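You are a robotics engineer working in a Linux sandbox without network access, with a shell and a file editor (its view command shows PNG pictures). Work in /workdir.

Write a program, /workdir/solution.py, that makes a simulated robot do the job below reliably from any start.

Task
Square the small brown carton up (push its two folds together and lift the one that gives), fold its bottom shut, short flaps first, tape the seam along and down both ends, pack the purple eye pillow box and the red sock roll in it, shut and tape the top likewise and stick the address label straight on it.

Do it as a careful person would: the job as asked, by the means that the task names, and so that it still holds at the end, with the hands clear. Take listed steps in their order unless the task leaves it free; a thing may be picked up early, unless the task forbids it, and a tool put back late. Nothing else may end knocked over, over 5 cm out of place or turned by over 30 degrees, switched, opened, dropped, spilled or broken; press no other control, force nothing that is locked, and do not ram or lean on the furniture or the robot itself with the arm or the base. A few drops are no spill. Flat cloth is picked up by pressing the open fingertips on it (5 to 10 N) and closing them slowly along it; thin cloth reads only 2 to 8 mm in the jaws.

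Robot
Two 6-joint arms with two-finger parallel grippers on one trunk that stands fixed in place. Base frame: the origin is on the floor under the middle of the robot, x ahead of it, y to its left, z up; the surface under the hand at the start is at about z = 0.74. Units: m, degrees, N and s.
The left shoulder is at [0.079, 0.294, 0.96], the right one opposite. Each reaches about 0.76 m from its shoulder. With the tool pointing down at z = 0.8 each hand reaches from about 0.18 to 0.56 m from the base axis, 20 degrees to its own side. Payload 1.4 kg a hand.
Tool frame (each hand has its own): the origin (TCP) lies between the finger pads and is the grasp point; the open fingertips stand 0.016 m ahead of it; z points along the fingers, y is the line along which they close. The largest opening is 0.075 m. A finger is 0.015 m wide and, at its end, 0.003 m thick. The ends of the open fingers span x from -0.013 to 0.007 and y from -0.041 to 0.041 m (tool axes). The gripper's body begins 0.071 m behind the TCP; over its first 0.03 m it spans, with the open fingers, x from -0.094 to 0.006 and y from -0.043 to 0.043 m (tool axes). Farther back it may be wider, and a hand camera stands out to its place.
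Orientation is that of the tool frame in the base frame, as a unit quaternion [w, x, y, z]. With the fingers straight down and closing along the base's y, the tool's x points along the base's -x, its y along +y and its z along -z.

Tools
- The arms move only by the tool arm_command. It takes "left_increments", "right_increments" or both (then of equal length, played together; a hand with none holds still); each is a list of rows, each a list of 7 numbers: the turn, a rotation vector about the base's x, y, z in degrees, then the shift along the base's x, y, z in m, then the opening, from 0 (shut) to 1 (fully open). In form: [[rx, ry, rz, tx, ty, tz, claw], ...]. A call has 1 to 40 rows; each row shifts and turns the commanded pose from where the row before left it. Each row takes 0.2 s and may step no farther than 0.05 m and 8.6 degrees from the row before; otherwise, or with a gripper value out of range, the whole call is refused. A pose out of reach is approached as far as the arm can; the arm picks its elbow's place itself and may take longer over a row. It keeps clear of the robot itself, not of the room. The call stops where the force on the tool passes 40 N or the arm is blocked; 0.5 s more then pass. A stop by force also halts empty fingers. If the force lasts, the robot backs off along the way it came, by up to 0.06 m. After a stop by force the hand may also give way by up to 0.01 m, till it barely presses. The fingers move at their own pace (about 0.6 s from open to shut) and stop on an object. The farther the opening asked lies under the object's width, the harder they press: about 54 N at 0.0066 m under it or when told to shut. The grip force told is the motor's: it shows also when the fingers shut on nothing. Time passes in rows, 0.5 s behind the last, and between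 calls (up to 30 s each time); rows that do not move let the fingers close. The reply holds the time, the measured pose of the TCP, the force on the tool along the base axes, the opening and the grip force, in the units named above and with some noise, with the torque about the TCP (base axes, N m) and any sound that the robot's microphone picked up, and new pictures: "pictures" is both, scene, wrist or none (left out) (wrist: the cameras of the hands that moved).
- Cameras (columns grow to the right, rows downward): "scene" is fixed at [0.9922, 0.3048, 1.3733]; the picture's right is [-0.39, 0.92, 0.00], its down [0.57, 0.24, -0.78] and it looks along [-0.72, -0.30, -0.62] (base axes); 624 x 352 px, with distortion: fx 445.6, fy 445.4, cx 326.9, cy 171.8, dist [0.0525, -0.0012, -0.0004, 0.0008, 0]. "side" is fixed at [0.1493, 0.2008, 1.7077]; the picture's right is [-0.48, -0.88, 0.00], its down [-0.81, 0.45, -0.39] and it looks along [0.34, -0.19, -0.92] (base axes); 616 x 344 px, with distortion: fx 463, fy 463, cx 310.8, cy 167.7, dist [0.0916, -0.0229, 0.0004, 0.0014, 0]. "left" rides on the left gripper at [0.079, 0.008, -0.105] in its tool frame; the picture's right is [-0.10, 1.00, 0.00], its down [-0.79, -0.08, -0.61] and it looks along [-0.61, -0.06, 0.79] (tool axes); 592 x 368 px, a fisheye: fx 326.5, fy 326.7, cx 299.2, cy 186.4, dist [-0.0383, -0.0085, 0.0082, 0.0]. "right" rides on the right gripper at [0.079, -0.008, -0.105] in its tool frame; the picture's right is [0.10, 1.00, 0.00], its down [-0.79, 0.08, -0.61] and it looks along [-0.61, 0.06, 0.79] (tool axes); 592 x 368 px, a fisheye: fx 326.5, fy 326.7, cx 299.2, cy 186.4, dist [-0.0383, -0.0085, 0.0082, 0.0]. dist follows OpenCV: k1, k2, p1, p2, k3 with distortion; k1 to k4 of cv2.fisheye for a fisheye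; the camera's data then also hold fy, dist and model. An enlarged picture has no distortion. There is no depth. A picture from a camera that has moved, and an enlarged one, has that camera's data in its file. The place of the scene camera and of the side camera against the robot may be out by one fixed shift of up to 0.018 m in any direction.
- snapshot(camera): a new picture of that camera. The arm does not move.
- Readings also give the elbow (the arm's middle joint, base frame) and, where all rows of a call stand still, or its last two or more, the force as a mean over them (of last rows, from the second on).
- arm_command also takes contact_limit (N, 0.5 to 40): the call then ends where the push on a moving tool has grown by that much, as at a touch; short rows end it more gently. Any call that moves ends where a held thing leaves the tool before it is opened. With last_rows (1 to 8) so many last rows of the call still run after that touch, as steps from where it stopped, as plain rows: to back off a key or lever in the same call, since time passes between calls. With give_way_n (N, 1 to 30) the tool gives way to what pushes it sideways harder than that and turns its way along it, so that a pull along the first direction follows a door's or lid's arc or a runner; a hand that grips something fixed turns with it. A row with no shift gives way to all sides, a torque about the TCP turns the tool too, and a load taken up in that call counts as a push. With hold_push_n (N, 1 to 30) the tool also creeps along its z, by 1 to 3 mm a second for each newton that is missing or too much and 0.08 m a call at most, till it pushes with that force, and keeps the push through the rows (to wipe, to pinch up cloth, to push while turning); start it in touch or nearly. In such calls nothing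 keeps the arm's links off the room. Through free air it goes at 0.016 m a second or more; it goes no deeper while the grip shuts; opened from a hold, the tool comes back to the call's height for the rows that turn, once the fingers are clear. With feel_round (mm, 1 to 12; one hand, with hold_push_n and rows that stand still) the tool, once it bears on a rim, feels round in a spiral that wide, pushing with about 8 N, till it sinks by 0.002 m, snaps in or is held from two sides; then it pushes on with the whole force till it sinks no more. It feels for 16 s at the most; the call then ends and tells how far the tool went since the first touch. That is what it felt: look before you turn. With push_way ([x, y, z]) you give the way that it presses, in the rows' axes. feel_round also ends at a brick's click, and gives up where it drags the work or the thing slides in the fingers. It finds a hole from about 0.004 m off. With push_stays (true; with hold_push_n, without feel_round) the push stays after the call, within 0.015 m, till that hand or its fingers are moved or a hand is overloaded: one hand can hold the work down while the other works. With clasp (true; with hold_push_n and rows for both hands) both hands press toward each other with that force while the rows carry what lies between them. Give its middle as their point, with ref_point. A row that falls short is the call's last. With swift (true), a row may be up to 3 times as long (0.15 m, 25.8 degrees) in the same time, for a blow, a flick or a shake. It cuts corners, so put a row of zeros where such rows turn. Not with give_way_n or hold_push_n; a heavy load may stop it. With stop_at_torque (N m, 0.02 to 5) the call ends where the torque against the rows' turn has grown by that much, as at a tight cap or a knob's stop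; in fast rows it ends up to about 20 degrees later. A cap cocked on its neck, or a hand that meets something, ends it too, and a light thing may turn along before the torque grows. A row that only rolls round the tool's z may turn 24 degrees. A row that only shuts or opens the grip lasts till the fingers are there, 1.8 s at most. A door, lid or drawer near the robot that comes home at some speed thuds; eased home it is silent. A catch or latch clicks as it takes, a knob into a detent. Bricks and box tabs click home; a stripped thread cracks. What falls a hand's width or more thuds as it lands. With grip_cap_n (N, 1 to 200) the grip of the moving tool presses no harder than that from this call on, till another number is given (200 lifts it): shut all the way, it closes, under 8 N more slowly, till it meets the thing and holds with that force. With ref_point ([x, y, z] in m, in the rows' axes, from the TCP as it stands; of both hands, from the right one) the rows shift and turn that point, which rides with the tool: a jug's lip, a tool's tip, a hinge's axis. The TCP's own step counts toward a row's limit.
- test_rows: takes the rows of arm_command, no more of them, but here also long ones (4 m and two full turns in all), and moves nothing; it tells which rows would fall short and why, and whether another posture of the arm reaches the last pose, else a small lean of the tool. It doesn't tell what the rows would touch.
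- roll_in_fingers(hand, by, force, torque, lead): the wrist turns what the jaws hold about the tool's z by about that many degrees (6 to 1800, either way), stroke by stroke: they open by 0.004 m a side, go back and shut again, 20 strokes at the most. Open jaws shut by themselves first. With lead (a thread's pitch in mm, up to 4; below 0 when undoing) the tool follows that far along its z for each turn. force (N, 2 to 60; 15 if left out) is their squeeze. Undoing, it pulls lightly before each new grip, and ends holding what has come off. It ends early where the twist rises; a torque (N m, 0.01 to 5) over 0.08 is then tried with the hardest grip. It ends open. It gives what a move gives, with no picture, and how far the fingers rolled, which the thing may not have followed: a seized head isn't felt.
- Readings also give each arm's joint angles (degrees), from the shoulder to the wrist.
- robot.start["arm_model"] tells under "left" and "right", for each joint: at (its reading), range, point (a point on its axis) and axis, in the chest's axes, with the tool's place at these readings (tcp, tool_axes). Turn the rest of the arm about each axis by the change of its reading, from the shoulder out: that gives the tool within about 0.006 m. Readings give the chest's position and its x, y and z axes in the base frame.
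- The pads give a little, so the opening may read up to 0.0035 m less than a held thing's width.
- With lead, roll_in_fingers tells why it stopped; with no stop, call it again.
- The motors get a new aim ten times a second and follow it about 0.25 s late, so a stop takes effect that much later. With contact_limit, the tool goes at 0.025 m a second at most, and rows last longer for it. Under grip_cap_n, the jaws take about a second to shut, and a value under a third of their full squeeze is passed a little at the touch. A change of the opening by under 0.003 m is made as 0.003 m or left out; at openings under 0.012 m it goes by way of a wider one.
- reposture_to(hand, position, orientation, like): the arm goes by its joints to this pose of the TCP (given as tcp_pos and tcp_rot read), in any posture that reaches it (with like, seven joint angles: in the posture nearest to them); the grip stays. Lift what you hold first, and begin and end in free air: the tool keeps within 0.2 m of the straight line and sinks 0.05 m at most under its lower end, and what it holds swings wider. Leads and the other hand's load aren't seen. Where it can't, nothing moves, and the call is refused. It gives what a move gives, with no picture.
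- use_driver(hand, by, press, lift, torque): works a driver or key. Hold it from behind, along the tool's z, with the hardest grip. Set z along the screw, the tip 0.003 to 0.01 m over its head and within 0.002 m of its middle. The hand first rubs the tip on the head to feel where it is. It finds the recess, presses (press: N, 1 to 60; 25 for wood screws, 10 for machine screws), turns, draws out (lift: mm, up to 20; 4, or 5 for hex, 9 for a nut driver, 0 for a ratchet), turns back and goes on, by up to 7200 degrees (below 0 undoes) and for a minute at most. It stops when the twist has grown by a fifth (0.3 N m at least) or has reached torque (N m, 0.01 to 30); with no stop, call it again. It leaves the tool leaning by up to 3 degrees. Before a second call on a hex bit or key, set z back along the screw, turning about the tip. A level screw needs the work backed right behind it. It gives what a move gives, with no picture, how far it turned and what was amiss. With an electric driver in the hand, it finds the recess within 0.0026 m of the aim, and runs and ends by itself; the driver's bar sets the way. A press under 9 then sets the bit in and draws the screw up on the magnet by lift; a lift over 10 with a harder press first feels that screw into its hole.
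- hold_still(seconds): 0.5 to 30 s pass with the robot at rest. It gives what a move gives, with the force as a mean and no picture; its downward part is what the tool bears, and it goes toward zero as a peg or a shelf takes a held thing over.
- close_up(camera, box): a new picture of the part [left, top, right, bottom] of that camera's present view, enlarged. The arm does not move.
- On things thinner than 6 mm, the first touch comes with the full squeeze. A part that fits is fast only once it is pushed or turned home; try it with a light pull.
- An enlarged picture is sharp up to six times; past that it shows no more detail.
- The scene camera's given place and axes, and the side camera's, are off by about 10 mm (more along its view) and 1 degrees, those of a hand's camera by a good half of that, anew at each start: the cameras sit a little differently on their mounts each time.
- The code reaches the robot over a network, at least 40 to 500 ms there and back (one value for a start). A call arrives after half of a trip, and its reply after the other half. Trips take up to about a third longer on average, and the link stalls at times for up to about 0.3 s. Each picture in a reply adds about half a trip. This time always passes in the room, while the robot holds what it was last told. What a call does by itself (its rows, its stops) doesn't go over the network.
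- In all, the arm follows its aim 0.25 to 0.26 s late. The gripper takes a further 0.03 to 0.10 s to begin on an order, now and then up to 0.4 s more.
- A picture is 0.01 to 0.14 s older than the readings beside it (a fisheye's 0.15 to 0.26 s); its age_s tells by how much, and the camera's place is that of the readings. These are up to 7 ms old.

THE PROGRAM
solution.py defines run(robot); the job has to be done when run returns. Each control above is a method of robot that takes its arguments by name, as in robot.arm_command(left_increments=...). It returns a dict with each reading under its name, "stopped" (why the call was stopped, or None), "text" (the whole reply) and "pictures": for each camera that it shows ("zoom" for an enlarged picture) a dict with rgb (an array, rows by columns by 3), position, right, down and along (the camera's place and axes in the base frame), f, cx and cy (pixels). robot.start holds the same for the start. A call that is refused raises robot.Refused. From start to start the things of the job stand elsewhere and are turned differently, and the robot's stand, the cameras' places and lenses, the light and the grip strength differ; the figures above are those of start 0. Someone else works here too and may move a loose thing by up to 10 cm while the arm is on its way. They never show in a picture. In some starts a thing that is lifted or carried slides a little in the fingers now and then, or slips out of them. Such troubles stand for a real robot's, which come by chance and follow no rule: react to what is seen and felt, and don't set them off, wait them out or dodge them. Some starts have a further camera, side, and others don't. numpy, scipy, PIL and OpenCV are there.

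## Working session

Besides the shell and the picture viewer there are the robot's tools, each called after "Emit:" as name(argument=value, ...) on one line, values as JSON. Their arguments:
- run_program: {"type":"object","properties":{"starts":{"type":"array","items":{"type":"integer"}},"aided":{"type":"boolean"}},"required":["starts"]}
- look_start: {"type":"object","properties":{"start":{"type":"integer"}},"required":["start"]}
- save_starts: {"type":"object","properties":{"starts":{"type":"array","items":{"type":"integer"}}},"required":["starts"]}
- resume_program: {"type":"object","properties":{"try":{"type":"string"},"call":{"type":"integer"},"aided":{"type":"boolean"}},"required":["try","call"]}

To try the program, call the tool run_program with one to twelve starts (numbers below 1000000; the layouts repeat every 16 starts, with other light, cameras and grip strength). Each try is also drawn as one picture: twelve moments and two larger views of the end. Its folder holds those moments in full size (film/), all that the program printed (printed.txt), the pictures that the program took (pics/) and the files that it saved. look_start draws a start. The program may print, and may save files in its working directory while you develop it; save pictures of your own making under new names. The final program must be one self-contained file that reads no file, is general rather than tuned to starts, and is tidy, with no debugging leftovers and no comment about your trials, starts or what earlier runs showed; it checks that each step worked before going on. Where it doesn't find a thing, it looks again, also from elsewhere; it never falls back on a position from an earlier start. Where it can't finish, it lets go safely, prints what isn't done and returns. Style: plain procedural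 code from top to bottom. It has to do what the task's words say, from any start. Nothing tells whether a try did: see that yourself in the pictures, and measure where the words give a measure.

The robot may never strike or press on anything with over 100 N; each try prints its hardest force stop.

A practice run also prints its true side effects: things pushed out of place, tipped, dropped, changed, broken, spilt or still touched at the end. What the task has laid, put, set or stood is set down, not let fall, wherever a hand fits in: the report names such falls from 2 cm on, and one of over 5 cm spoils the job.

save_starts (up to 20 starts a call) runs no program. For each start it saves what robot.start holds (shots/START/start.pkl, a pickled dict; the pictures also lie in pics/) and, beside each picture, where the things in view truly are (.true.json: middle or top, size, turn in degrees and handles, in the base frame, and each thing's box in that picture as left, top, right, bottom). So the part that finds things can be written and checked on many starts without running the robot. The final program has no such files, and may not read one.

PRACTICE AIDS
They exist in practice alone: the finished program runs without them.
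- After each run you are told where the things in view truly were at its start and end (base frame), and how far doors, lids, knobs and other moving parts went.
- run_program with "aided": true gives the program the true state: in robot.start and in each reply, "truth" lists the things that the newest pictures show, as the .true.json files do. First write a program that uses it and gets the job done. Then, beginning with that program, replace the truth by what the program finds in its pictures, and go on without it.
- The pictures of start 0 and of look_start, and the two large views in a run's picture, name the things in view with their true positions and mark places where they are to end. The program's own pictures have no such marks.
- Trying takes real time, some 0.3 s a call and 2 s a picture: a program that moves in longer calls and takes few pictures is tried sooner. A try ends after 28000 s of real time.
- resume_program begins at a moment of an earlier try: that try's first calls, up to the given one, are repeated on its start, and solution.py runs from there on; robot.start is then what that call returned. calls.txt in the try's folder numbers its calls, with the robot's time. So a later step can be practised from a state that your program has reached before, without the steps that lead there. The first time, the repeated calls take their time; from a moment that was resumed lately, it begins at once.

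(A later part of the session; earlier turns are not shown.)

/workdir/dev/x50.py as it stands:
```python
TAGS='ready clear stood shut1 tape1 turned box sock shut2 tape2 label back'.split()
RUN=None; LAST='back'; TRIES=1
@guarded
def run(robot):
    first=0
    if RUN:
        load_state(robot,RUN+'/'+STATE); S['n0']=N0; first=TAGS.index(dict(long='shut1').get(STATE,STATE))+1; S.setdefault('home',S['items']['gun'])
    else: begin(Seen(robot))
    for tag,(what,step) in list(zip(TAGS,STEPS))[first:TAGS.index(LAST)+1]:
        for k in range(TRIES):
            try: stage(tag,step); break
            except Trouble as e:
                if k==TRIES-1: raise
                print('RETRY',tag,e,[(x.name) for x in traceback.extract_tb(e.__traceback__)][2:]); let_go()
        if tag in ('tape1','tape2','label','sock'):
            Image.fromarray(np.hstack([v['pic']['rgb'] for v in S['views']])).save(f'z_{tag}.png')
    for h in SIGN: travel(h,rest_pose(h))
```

```bash
cd /workdir; ls; wc -l dev/[a-i]_*.py dev/dbg.py dev/x50.py
```

```text
__pycache__
b.sh
dev
l.sh
mont.py
pics
r.sh
runs
shots
solution.py
start0
v.sh
   101 dev/a_base.py
   293 dev/b_move.py
    49 dev/c_cam.py
   198 dev/d_fit.py
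   266 dev/e_cal.py
   238 dev/e_find.py
   157 dev/f_bits.py
   312 dev/f_carton.py
   196 dev/g_flaps.py
    95 dev/h_label.py
    88 dev/h_pack.py
   144 dev/h_tape.py
    99 dev/i_job.py
   207 dev/dbg.py
    17 dev/x50.py
  2460 total
```

```bash
cd /workdir; cat dev/a_base.py dev/b_move.py
```

```text
import itertools
import math
import re
import numpy as np
import cv2
from scipy.optimize import least_squares
from scipy.spatial.transform import Rotation

TABLE = 0.74
SIGN = {"left": 1.0, "right": -1.0}
LOW = np.array([-148.0, -88.0, 2.0, -88.0, 2.0, -118.0])
HIGH = np.array([173.0, 118.0, 175.0, 88.0, 178.0, 118.0])
EX, EY, EZ = np.eye(3)


def vec(*a):
    return np.array(a, float)


def unit(v):
    v = np.asarray(v, float)
    return v / np.linalg.norm(v)


def turn(axis, degrees):
    return cv2.Rodrigues(unit(axis) * math.radians(degrees))[0]


def rot(v):
    return cv2.Rodrigues(np.asarray(v, float))[0]


def unrot(R):
    return Rotation.from_matrix(R).as_rotvec()


def pose(R, p):
    T = np.eye(4)
    T[:3, :3], T[:3, 3] = R, p
    return T


def inv(T):
    return pose(T[:3, :3].T, -T[:3, :3].T @ T[:3, 3])


def apply(T, p):
    return np.asarray(p, float) @ T[:3, :3].T + T[:3, 3]


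def aim(z, x):
    """Tool axes with the fingers along z and the camera's side towards x."""
    z = unit(z)
    x = unit(np.asarray(x, float) - z * np.dot(x, z))
    return np.column_stack([x, np.cross(z, x), z])


def links(hand, q):
    """Frames of the six links and of the tool, for joint angles in degrees."""
    s = SIGN[hand]
    T = pose(turn(EZ, -s * q[0]), (0.06, 0.3 * s, 0.96))
    out = [T]
    for shift, axis, angle in (((0.02, 0, 0), EY, q[1]), ((0, 0, 0.264), EY, q[2] - 90),
                               ((0.245, 0, 0.06), EY, q[3]), ((0.074, 0, 0), EZ, s * (q[4] - 90)),
                               ((0, 0, 0), EX, -s * q[5])):
        T = T @ pose(turn(axis, angle), shift)
        out.append(T)
    out.append(T @ pose(aim(EX, -EZ), (0.1663, 0, -0.044)))
    return out


def joints_for(hand, T):
    """Joint angles for a tool pose, and the margin (degrees) to the nearest limit."""
    s = SIGN[hand]
    w = apply(T, (-0.044, 0, -0.1663)) - (0.06, 0.3 * s, 0.96)
    yaw = math.atan2(w[1], w[0])
    R = turn(EZ, -math.degrees(yaw)) @ T[:3, :3]
    side = math.asin(np.clip(R[1, 2], -1, 1))
    pitch = math.atan2(-R[2, 2], R[0, 2])
    x = (turn(EY, math.degrees(pitch)) @ turn(EZ, math.degrees(side))).T @ R[:, 0]
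    roll = math.atan2(x[1], -x[2])
    r = math.hypot(w[0], w[1]) - 0.02 - 0.074 * math.cos(pitch)
    h = w[2] + 0.074 * math.sin(pitch)
    upper, fore, d = 0.264, math.hypot(0.245, 0.06), math.hypot(r, h)
    far = max(0.0, d - (upper + fore))
    bend = math.acos(np.clip((d * d - upper ** 2 - fore ** 2) / (2 * upper * fore), -1, 1))
    q1 = math.degrees(math.atan2(r, h) - math.atan2(fore * math.sin(bend), upper + fore * math.cos(bend)))
    q2 = math.degrees(bend + math.atan2(0.06, 0.245))
    q = vec(-s * math.degrees(yaw), q1, q2, math.degrees(pitch) - q1 - q2 + 90,
            90 + s * math.degrees(side), -s * math.degrees(roll))
    margin = min(np.min(q - LOW), np.min(HIGH - q), math.degrees(bend) - 15 - 1000 * far)
    return q, margin


def read_pose(reply, hand):
    w, x, y, z = reply[hand + "_tcp_rot"]
    return pose(Rotation.from_quat([x, y, z, w]).as_matrix(), reply[hand + "_tcp_pos"])


def read_joints(reply, hand):
    return np.array(reply[hand + "_joint angles"], float)[[0, 1, 3, 4, 5, 6]]


# ---------------------------------------------------------------- motion
# Poses are true ones in the base frame; S["errors"] turns them into what each arm reads.

S = {}
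OTHER = {"left": "right", "right": "left"}
TIP = vec(0, 0, 0.013)
STIFFNESS = vec(80, 80, 80, 10, 10, 10)
STICK = vec(0.2, 0.47, 0.38, 0.45, 0.35, 0.35)
MOST_LEAD = vec(6, 6, 6, 14, 14, 10)
TRUNK = [(pose(np.eye(3), (0.02, 0, 0.845)), vec(0.14, 0.42, 0.03)), (pose(np.eye(3), (-0.02, 0, 1.1)), vec(0.04, 0.04, 0.4))]


class Trouble(Exception):
    pass


def begin(robot):
    S.clear()
    S.update(robot=robot, reply=robot.start, claw={h: 1.0 for h in SIGN}, load={h: None for h in SIGN}, held={h: None for h in SIGN},
             errors={h: np.zeros(18) for h in SIGN}, things={}, items={}, heard=[], brown={}, goal={}, told={}, lead={}, drag={}, push={},
             weight={h: (TIP, np.zeros(3)) for h in SIGN})
    take_stock(SIGN)


def stand(hand, errors):
    shoulder = pose(np.eye(3), (0.06, 0.3 * SIGN[hand], 0.96))
    return shoulder @ pose(rot(np.radians(errors[6:9])), errors[9:12] / 1000) @ inv(shoulder)


def true_links(hand, q, errors=None):
    errors = S["errors"][hand] if errors is None else errors
    return stand(hand, errors) @ np.array(links(hand, q + errors[:6]))


def joints(hand, T):
    """The joint readings at which the tool truly is at T, and their margin to the limits."""
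    errors = S["errors"][hand]
    q = joints_for(hand, inv(stand(hand, errors)) @ T)
    return q[0] - errors[:6], min(q[1] + 8, np.min(q[0] - errors[:6] - LOW), np.min(HIGH - q[0] + errors[:6]))


def tool(hand):
    return true_links(hand, joints_for(hand, read_pose(S["reply"], hand))[0])[-1]


def at_tip(R, p, point=TIP):
    return pose(R, np.asarray(p, float) - R @ point)


def shifted(T, d):
    return pose(T[:3, :3], T[:3, 3] + np.asarray(d, float))


def backed(T, d):
    return shifted(T, -d * T[:3, 2])


def between(A, B, t):
    R = rot(unrot(B[:3, :3] @ A[:3, :3].T) * t) @ A[:3, :3]
    return pose(R, A[:3, 3] + t * (B[:3, 3] - A[:3, 3]))


def gap(A, B):
    return np.linalg.norm(B[:3, 3] - A[:3, 3]), math.degrees(np.linalg.norm(unrot(B[:3, :3] @ A[:3, :3].T)))


def levers(hand, q, point):
    """For each joint, the degrees that it gives to a force at a point of the tool and to a torque."""
    frames = np.array(links(hand, q))
    axes = frames[range(6), :3, (2, 1, 1, 1, 2, 0)] * vec(-SIGN[hand], 1, 1, 1, SIGN[hand], -SIGN[hand])[:, None]
    return np.degrees(np.c_[np.cross(axes, apply(frames[6], point) - frames[:6, :3, 3]), axes] / STIFFNESS[:, None])


def strain(hand, q):
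    """How far the joints' aims must run ahead for the hand to bear its load and give its push."""
    return sum((levers(hand, q, point)[:, :3] @ force for point, force in (S["weight"][hand], S["push"][hand]) if force.any()), np.zeros(6))


def mend(hands, gain=1.0):
    """Lets the joints' aims run ahead by what the soft joints trail, leaving a push as strong as it is."""
    for h in hands:
        (point, force), goal, now = S["push"][h], S["goal"][h], tool(h)
        way = force / max(np.linalg.norm(force), 1e-9)
        trail = joints(h, shifted(goal, way * ((apply(now, point) - apply(goal, point)) @ way)))[0] - joints(h, now)[0]
        S["lead"][h] = np.clip(S["lead"][h] + gain * trail, -MOST_LEAD, MOST_LEAD)


def push(hand, force=(0, 0, 0), point=TIP):
    S["push"][hand] = (point, np.array(force, float))


def relax(hands):
    for hand in hands:
        S["lead"][hand] = np.zeros(6)
        push(hand)


def move(paths, claw=None, step=0.02, wait=0, **options):
    """Leads the hands through their lists of poses together."""
    paths = {h: (list(p) if isinstance(p, list) else [p]) for h, p in paths.items()}
    for h, c in (claw or {}).items():
        S["claw"][h] = float(np.clip(c, 0, 1))
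        paths.setdefault(h, [S["goal"][h]])
    track = {h: [S["goal"][h]] for h in paths}
    for k in range(max(len(p) for p in paths.values())):
        legs = {h: (track[h][-1], p[min(k, len(p) - 1)]) for h, p in paths.items()}
        gaps = [gap(*leg) for leg in legs.values()]
        n = max(1, math.ceil(max(max(d / step, a / min(7.5, 300 * step)) for d, a in gaps) - 1e-6))
        for h, leg in legs.items():
            track[h] += [between(*leg, (i + 1) / n) for i in range(n)]
    told = {}
    for h, poses in track.items():
        if joints(h, poses[-1])[1] < min(-2, joints(h, poses[0])[1] - 1):
            raise Trouble(f"the {h} arm does not reach")
        angles = np.array([q + strain(h, q) for q in (joints(h, T)[0] for T in poses)]) + S["lead"][h]
        fading = np.clip(1 - np.arange(len(poses)) / min(len(poses) - 1, 4), 0, 1)
        angles += fading[:, None] * (joints_for(h, S["told"][h])[0] - STICK * S["drag"][h] - angles[0])
        told[h] = [S["told"][h]]
        for last, q in zip(angles, angles[1:]):
            S["drag"][h] = np.clip(S["drag"][h] + (q - last) / 0.2, -1, 1)
            told[h].append(links(h, np.clip(q + STICK * S["drag"][h], LOW + 1, HIGH - 1))[-1])
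    stopped = play(told, wait, options)
    if stopped:
        take_stock(paths)
        raise Trouble("a move was " + stopped[:100])
    S["goal"].update({h: poses[-1] for h, poses in track.items()})
    S["told"].update({h: poses[-1] for h, poses in told.items()})


def play(told, wait, options):
    """Sends the arms' aims as rows, going on where only the card slid off a finger; returns why it stopped, or None."""
    rows, legs = {h: [] for h in told}, []
    for k, ends in enumerate(zip(*(zip(poses, poses[1:]) for poses in told.values())), 1):
        n = math.ceil(max(max(d / 0.048, a / 8.4, 0.5) for d, a in (gap(A, B) for A, B in ends)))
        legs += [k] * n
        for h, (A, B) in zip(told, ends):
            rows[h] += [(np.r_[np.degrees(unrot(B[:3, :3] @ A[:3, :3].T)), B[:3, 3] - A[:3, 3]] / n).round(7).tolist() + [S["claw"][h]]] * n
    rows, legs = {h: r + [[0.0] * 6 + [S["claw"][h]]] * wait for h, r in rows.items()}, legs + legs[-1:] * wait
    for k in range(0, len(legs), 40):
        S["reply"] = S["robot"].arm_command(**{h + "_increments": r[k:k + 40] for h, r in rows.items()}, **options)
        S["heard"] += re.findall(r"rip|snap|thud", S["reply"]["text"].partition("heard")[2])
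        stopped = S["reply"]["stopped"]
        if stopped and ("left the tool" not in stopped or any(S["held"][h] and h + " hand" in stopped for h in told)):
            return stopped
        if stopped:
            row = re.search(r"row (\d+)", stopped)
            leg = legs[min(k + (int(row[1]) if row else 40), len(legs)) - 1]
            return play({h: [read_pose(S["reply"], h)] + poses[leg:] for h, poses in told.items()}, wait, options)
    return None


def take_stock(hands):
    relax(hands)
    S["goal"].update({h: tool(h) for h in hands})
    S["drag"].update({h: np.zeros(6) for h in hands})
    S["told"].update({h: read_pose(S["reply"], h) for h in hands})


def settle(targets, tries=3, tolerance=0.002):
    """In free air, takes out what the soft joints leave between the aim and the tool."""
    for _ in range(tries):
        off = {h: T for h, T in targets.items() if max(gap(tool(h), T)[0] / tolerance, gap(tool(h), T)[1] / 1.5) > 1}
        if not off:
            break
        mend(off)
        move(off)


def hand_balls(width):
    """Balls (x, y, z, radius) that cover a hand, in its tool frame."""
    balls = [(-0.044, 0, -0.12, 0.036), (-0.044, 0, -0.165, 0.042), (0.088, 0, -0.12, 0.018),
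             (0.055, 0, -0.124, 0.012), (0.025, 0, -0.127, 0.012), (0, 0, -0.128, 0.012)]
    for s in (-1, 1):
        y = s * width / 2
        balls += [(-0.001, y + s * 0.002, 0.009, 0.006), (-0.005, y + s * 0.003, -0.006, 0.01),
                  (-0.011, y + s * 0.005, -0.025, 0.015), (-0.008, y + s * 0.01, -0.05, 0.016),
                  (-0.036, y + s * 0.01, -0.05, 0.016)]
        balls += [(x, s * max(width / 2 + 0.012, 0.029), -0.08, 0.022) for x in (-0.008, -0.044, -0.08)]
    return np.array(balls)


def arm_balls(hand, q):
    frames = true_links(hand, q)
    balls = hand_balls(0.075 * S["claw"][hand])
    if S["load"][hand] is not None:
        balls = np.vstack([balls, S["load"][hand]])
    parts = [(frames[6], balls),
             (frames[3], np.array([(0, 0, 0, 0.042), (0.03, 0, 0.04, 0.035), (0.074, 0, 0.045, 0.038)])),
             (frames[2], np.array([(0, 0, 0, 0.05)] + [(x, 0, 0.06, 0.04) for x in (0.02, 0.08, 0.14, 0.2)])),
             (frames[1], np.array([(0, 0, z, 0.045) for z in (0.07, 0.135, 0.2)]))]
    return np.vstack([np.column_stack([apply(T, b[:, :3]), b[:, 3]]) for T, b in parts])


def room(balls, slabs):
    """The least distance between balls and slabs."""
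    T, half = np.array([s[0] for s in slabs]), np.array([s[1] for s in slabs])
    d = np.abs(np.einsum("sbi,sij->sbj", balls[None, :, :3] - T[:, None, :3, 3], T[:, :3, :3])) - half[:, None]
    return (np.linalg.norm(np.maximum(d, 0), axis=2) + np.minimum(d.max(2), 0) - balls[:, 3]).min()


def clearance(hand, q, skip=(), other=None):
    """How far an arm keeps from the table, the things on it, the robot's plate and the other arm."""
    balls = arm_balls(hand, q)
    slabs = list(TRUNK)
    slabs += [s for name, thing in S["things"].items() if name not in skip for s in thing]
    least = room(balls[:-3], slabs)
    if "table" not in skip:
        least = min(least, (balls[:, 2] - balls[:, 3]).min() - TABLE)
    if "arm" not in skip:
        other = arm_balls(OTHER[hand], joints(OTHER[hand], S["goal"][OTHER[hand]])[0]) if other is None else other
        apart = np.linalg.norm(balls[:, None, :3] - other[None, :, :3], axis=2) - balls[:, None, 3] - other[None, :, 3]
        least = min(least, apart.min() - 0.01)
    return least


def route(hand, T, skip=(), spare=0.025):
    """Poses that lead the hand by its joints to T, clear of everything; None where there is no way."""
    a, b = joints(hand, S["goal"][hand])[0], joints(hand, T)[0]
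    a, b = np.clip(a, LOW + 1.5, HIGH - 1.5), np.clip(b, LOW + 1.5, HIGH - 1.5)
    other = arm_balls(OTHER[hand], joints(OTHER[hand], S["goal"][OTHER[hand]])[0])
    weight = vec(1, 1, 0.9, 0.5, 0.4, 0.25)
    ends = [(q, clearance(hand, q, skip, other) - 0.002) for q in (a, b)]

    def free(q):
        need = min([spare] + [c + 0.0012 * np.linalg.norm((q - e) * weight) for e, c in ends])
        return clearance(hand, q, skip, other) >= need

    def line(p, q):
        n = max(1, math.ceil(np.linalg.norm((q - p) * weight) / 2.5))
        return [p + (q - p) * (k + 1) / n for k in range(n)]

    def open_line(p, q):
        points = line(p, q)
        return all(free(x) for k in (4, 2, 1, 3, 0) for x in points[k::5])

    way = [a, b]
    if not open_line(a, b):
        chance = np.random.default_rng(0)
        trees = [[(a, None)], [(b, None)]]
        for k in range(1500):
            side = k % 2
            centre = (a, b, (a + b) / 2 - (0, 25, 10, 0, 0, 0))[chance.integers(3)]
            q = np.clip(centre + chance.normal(size=6) * chance.uniform(3, 30) / weight ** 0.7, LOW + 5, HIGH - 5)
            q[2] = max(q[2], 35)
            near = [min(t, key=lambda node: np.linalg.norm((node[0] - q) * weight)) for t in trees]
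            if not free(q) or not open_line(near[side][0], q):
                continue
            trees[side].append((q, near[side]))
            if open_line(q, near[1 - side][0]):
                way = [q]
                while near[0]:
                    way, near[0] = [near[0][0]] + way, near[0][1]
                while near[1]:
                    way, near[1] = way + [near[1][0]], near[1][1]
                break
        else:
            return None
        for _ in range(25):
            i, j = sorted(chance.uniform(0, len(way) - 1, 2))
            p, q = (way[int(t)] + (way[int(t) + 1] - way[int(t)]) * (t % 1) for t in (i, j))
            if int(i) != int(j) and open_line(p, q):
                way = way[:int(i) + 1] + [p, q] + way[int(j) + 1:]
    points = [x for p, q in zip(way, way[1:]) for x in line(p, q)]
    poses, last = [], S["goal"][hand]
    for P, following in zip(*(lambda c: (c, c[1:]))([true_links(hand, q)[-1] for q in points])):
        d, angle = gap(last, following)
        if d > 0.04 or angle > 7.4:
            poses.append(P)
            last = P
    return poses + [T]


def travel(hand, T, claw=None, skip=(), step=0.04, exact=False):
    if claw is not None:
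        S["claw"][hand], claw = max(claw, S["claw"][hand]), {hand: claw}
    poses = route(hand, T, skip) or route(hand, T, skip, 0.008)
    if poses is None:
        raise Trouble(f"the {hand} arm finds no clear way")
    relax([hand])
    move({hand: poses}, claw, step)
    settle({hand: T}, *((3, 0.002) if exact else (1, 0.012)))


def reach(hand, T, claw=None, skip=()):
    """Travels to T; where things are near, by way of a pose over it from which the hand comes down slowly."""
    over = shifted(T, 0.05 * EZ)
    if clearance(hand, joints(hand, T)[0], ("carton", "arm")) < 0.05 and joints(hand, over)[1] > 4:
        travel(hand, over, claw, skip)
        move({hand: T}, step=0.012)
    else:
        travel(hand, T, claw, skip)
```

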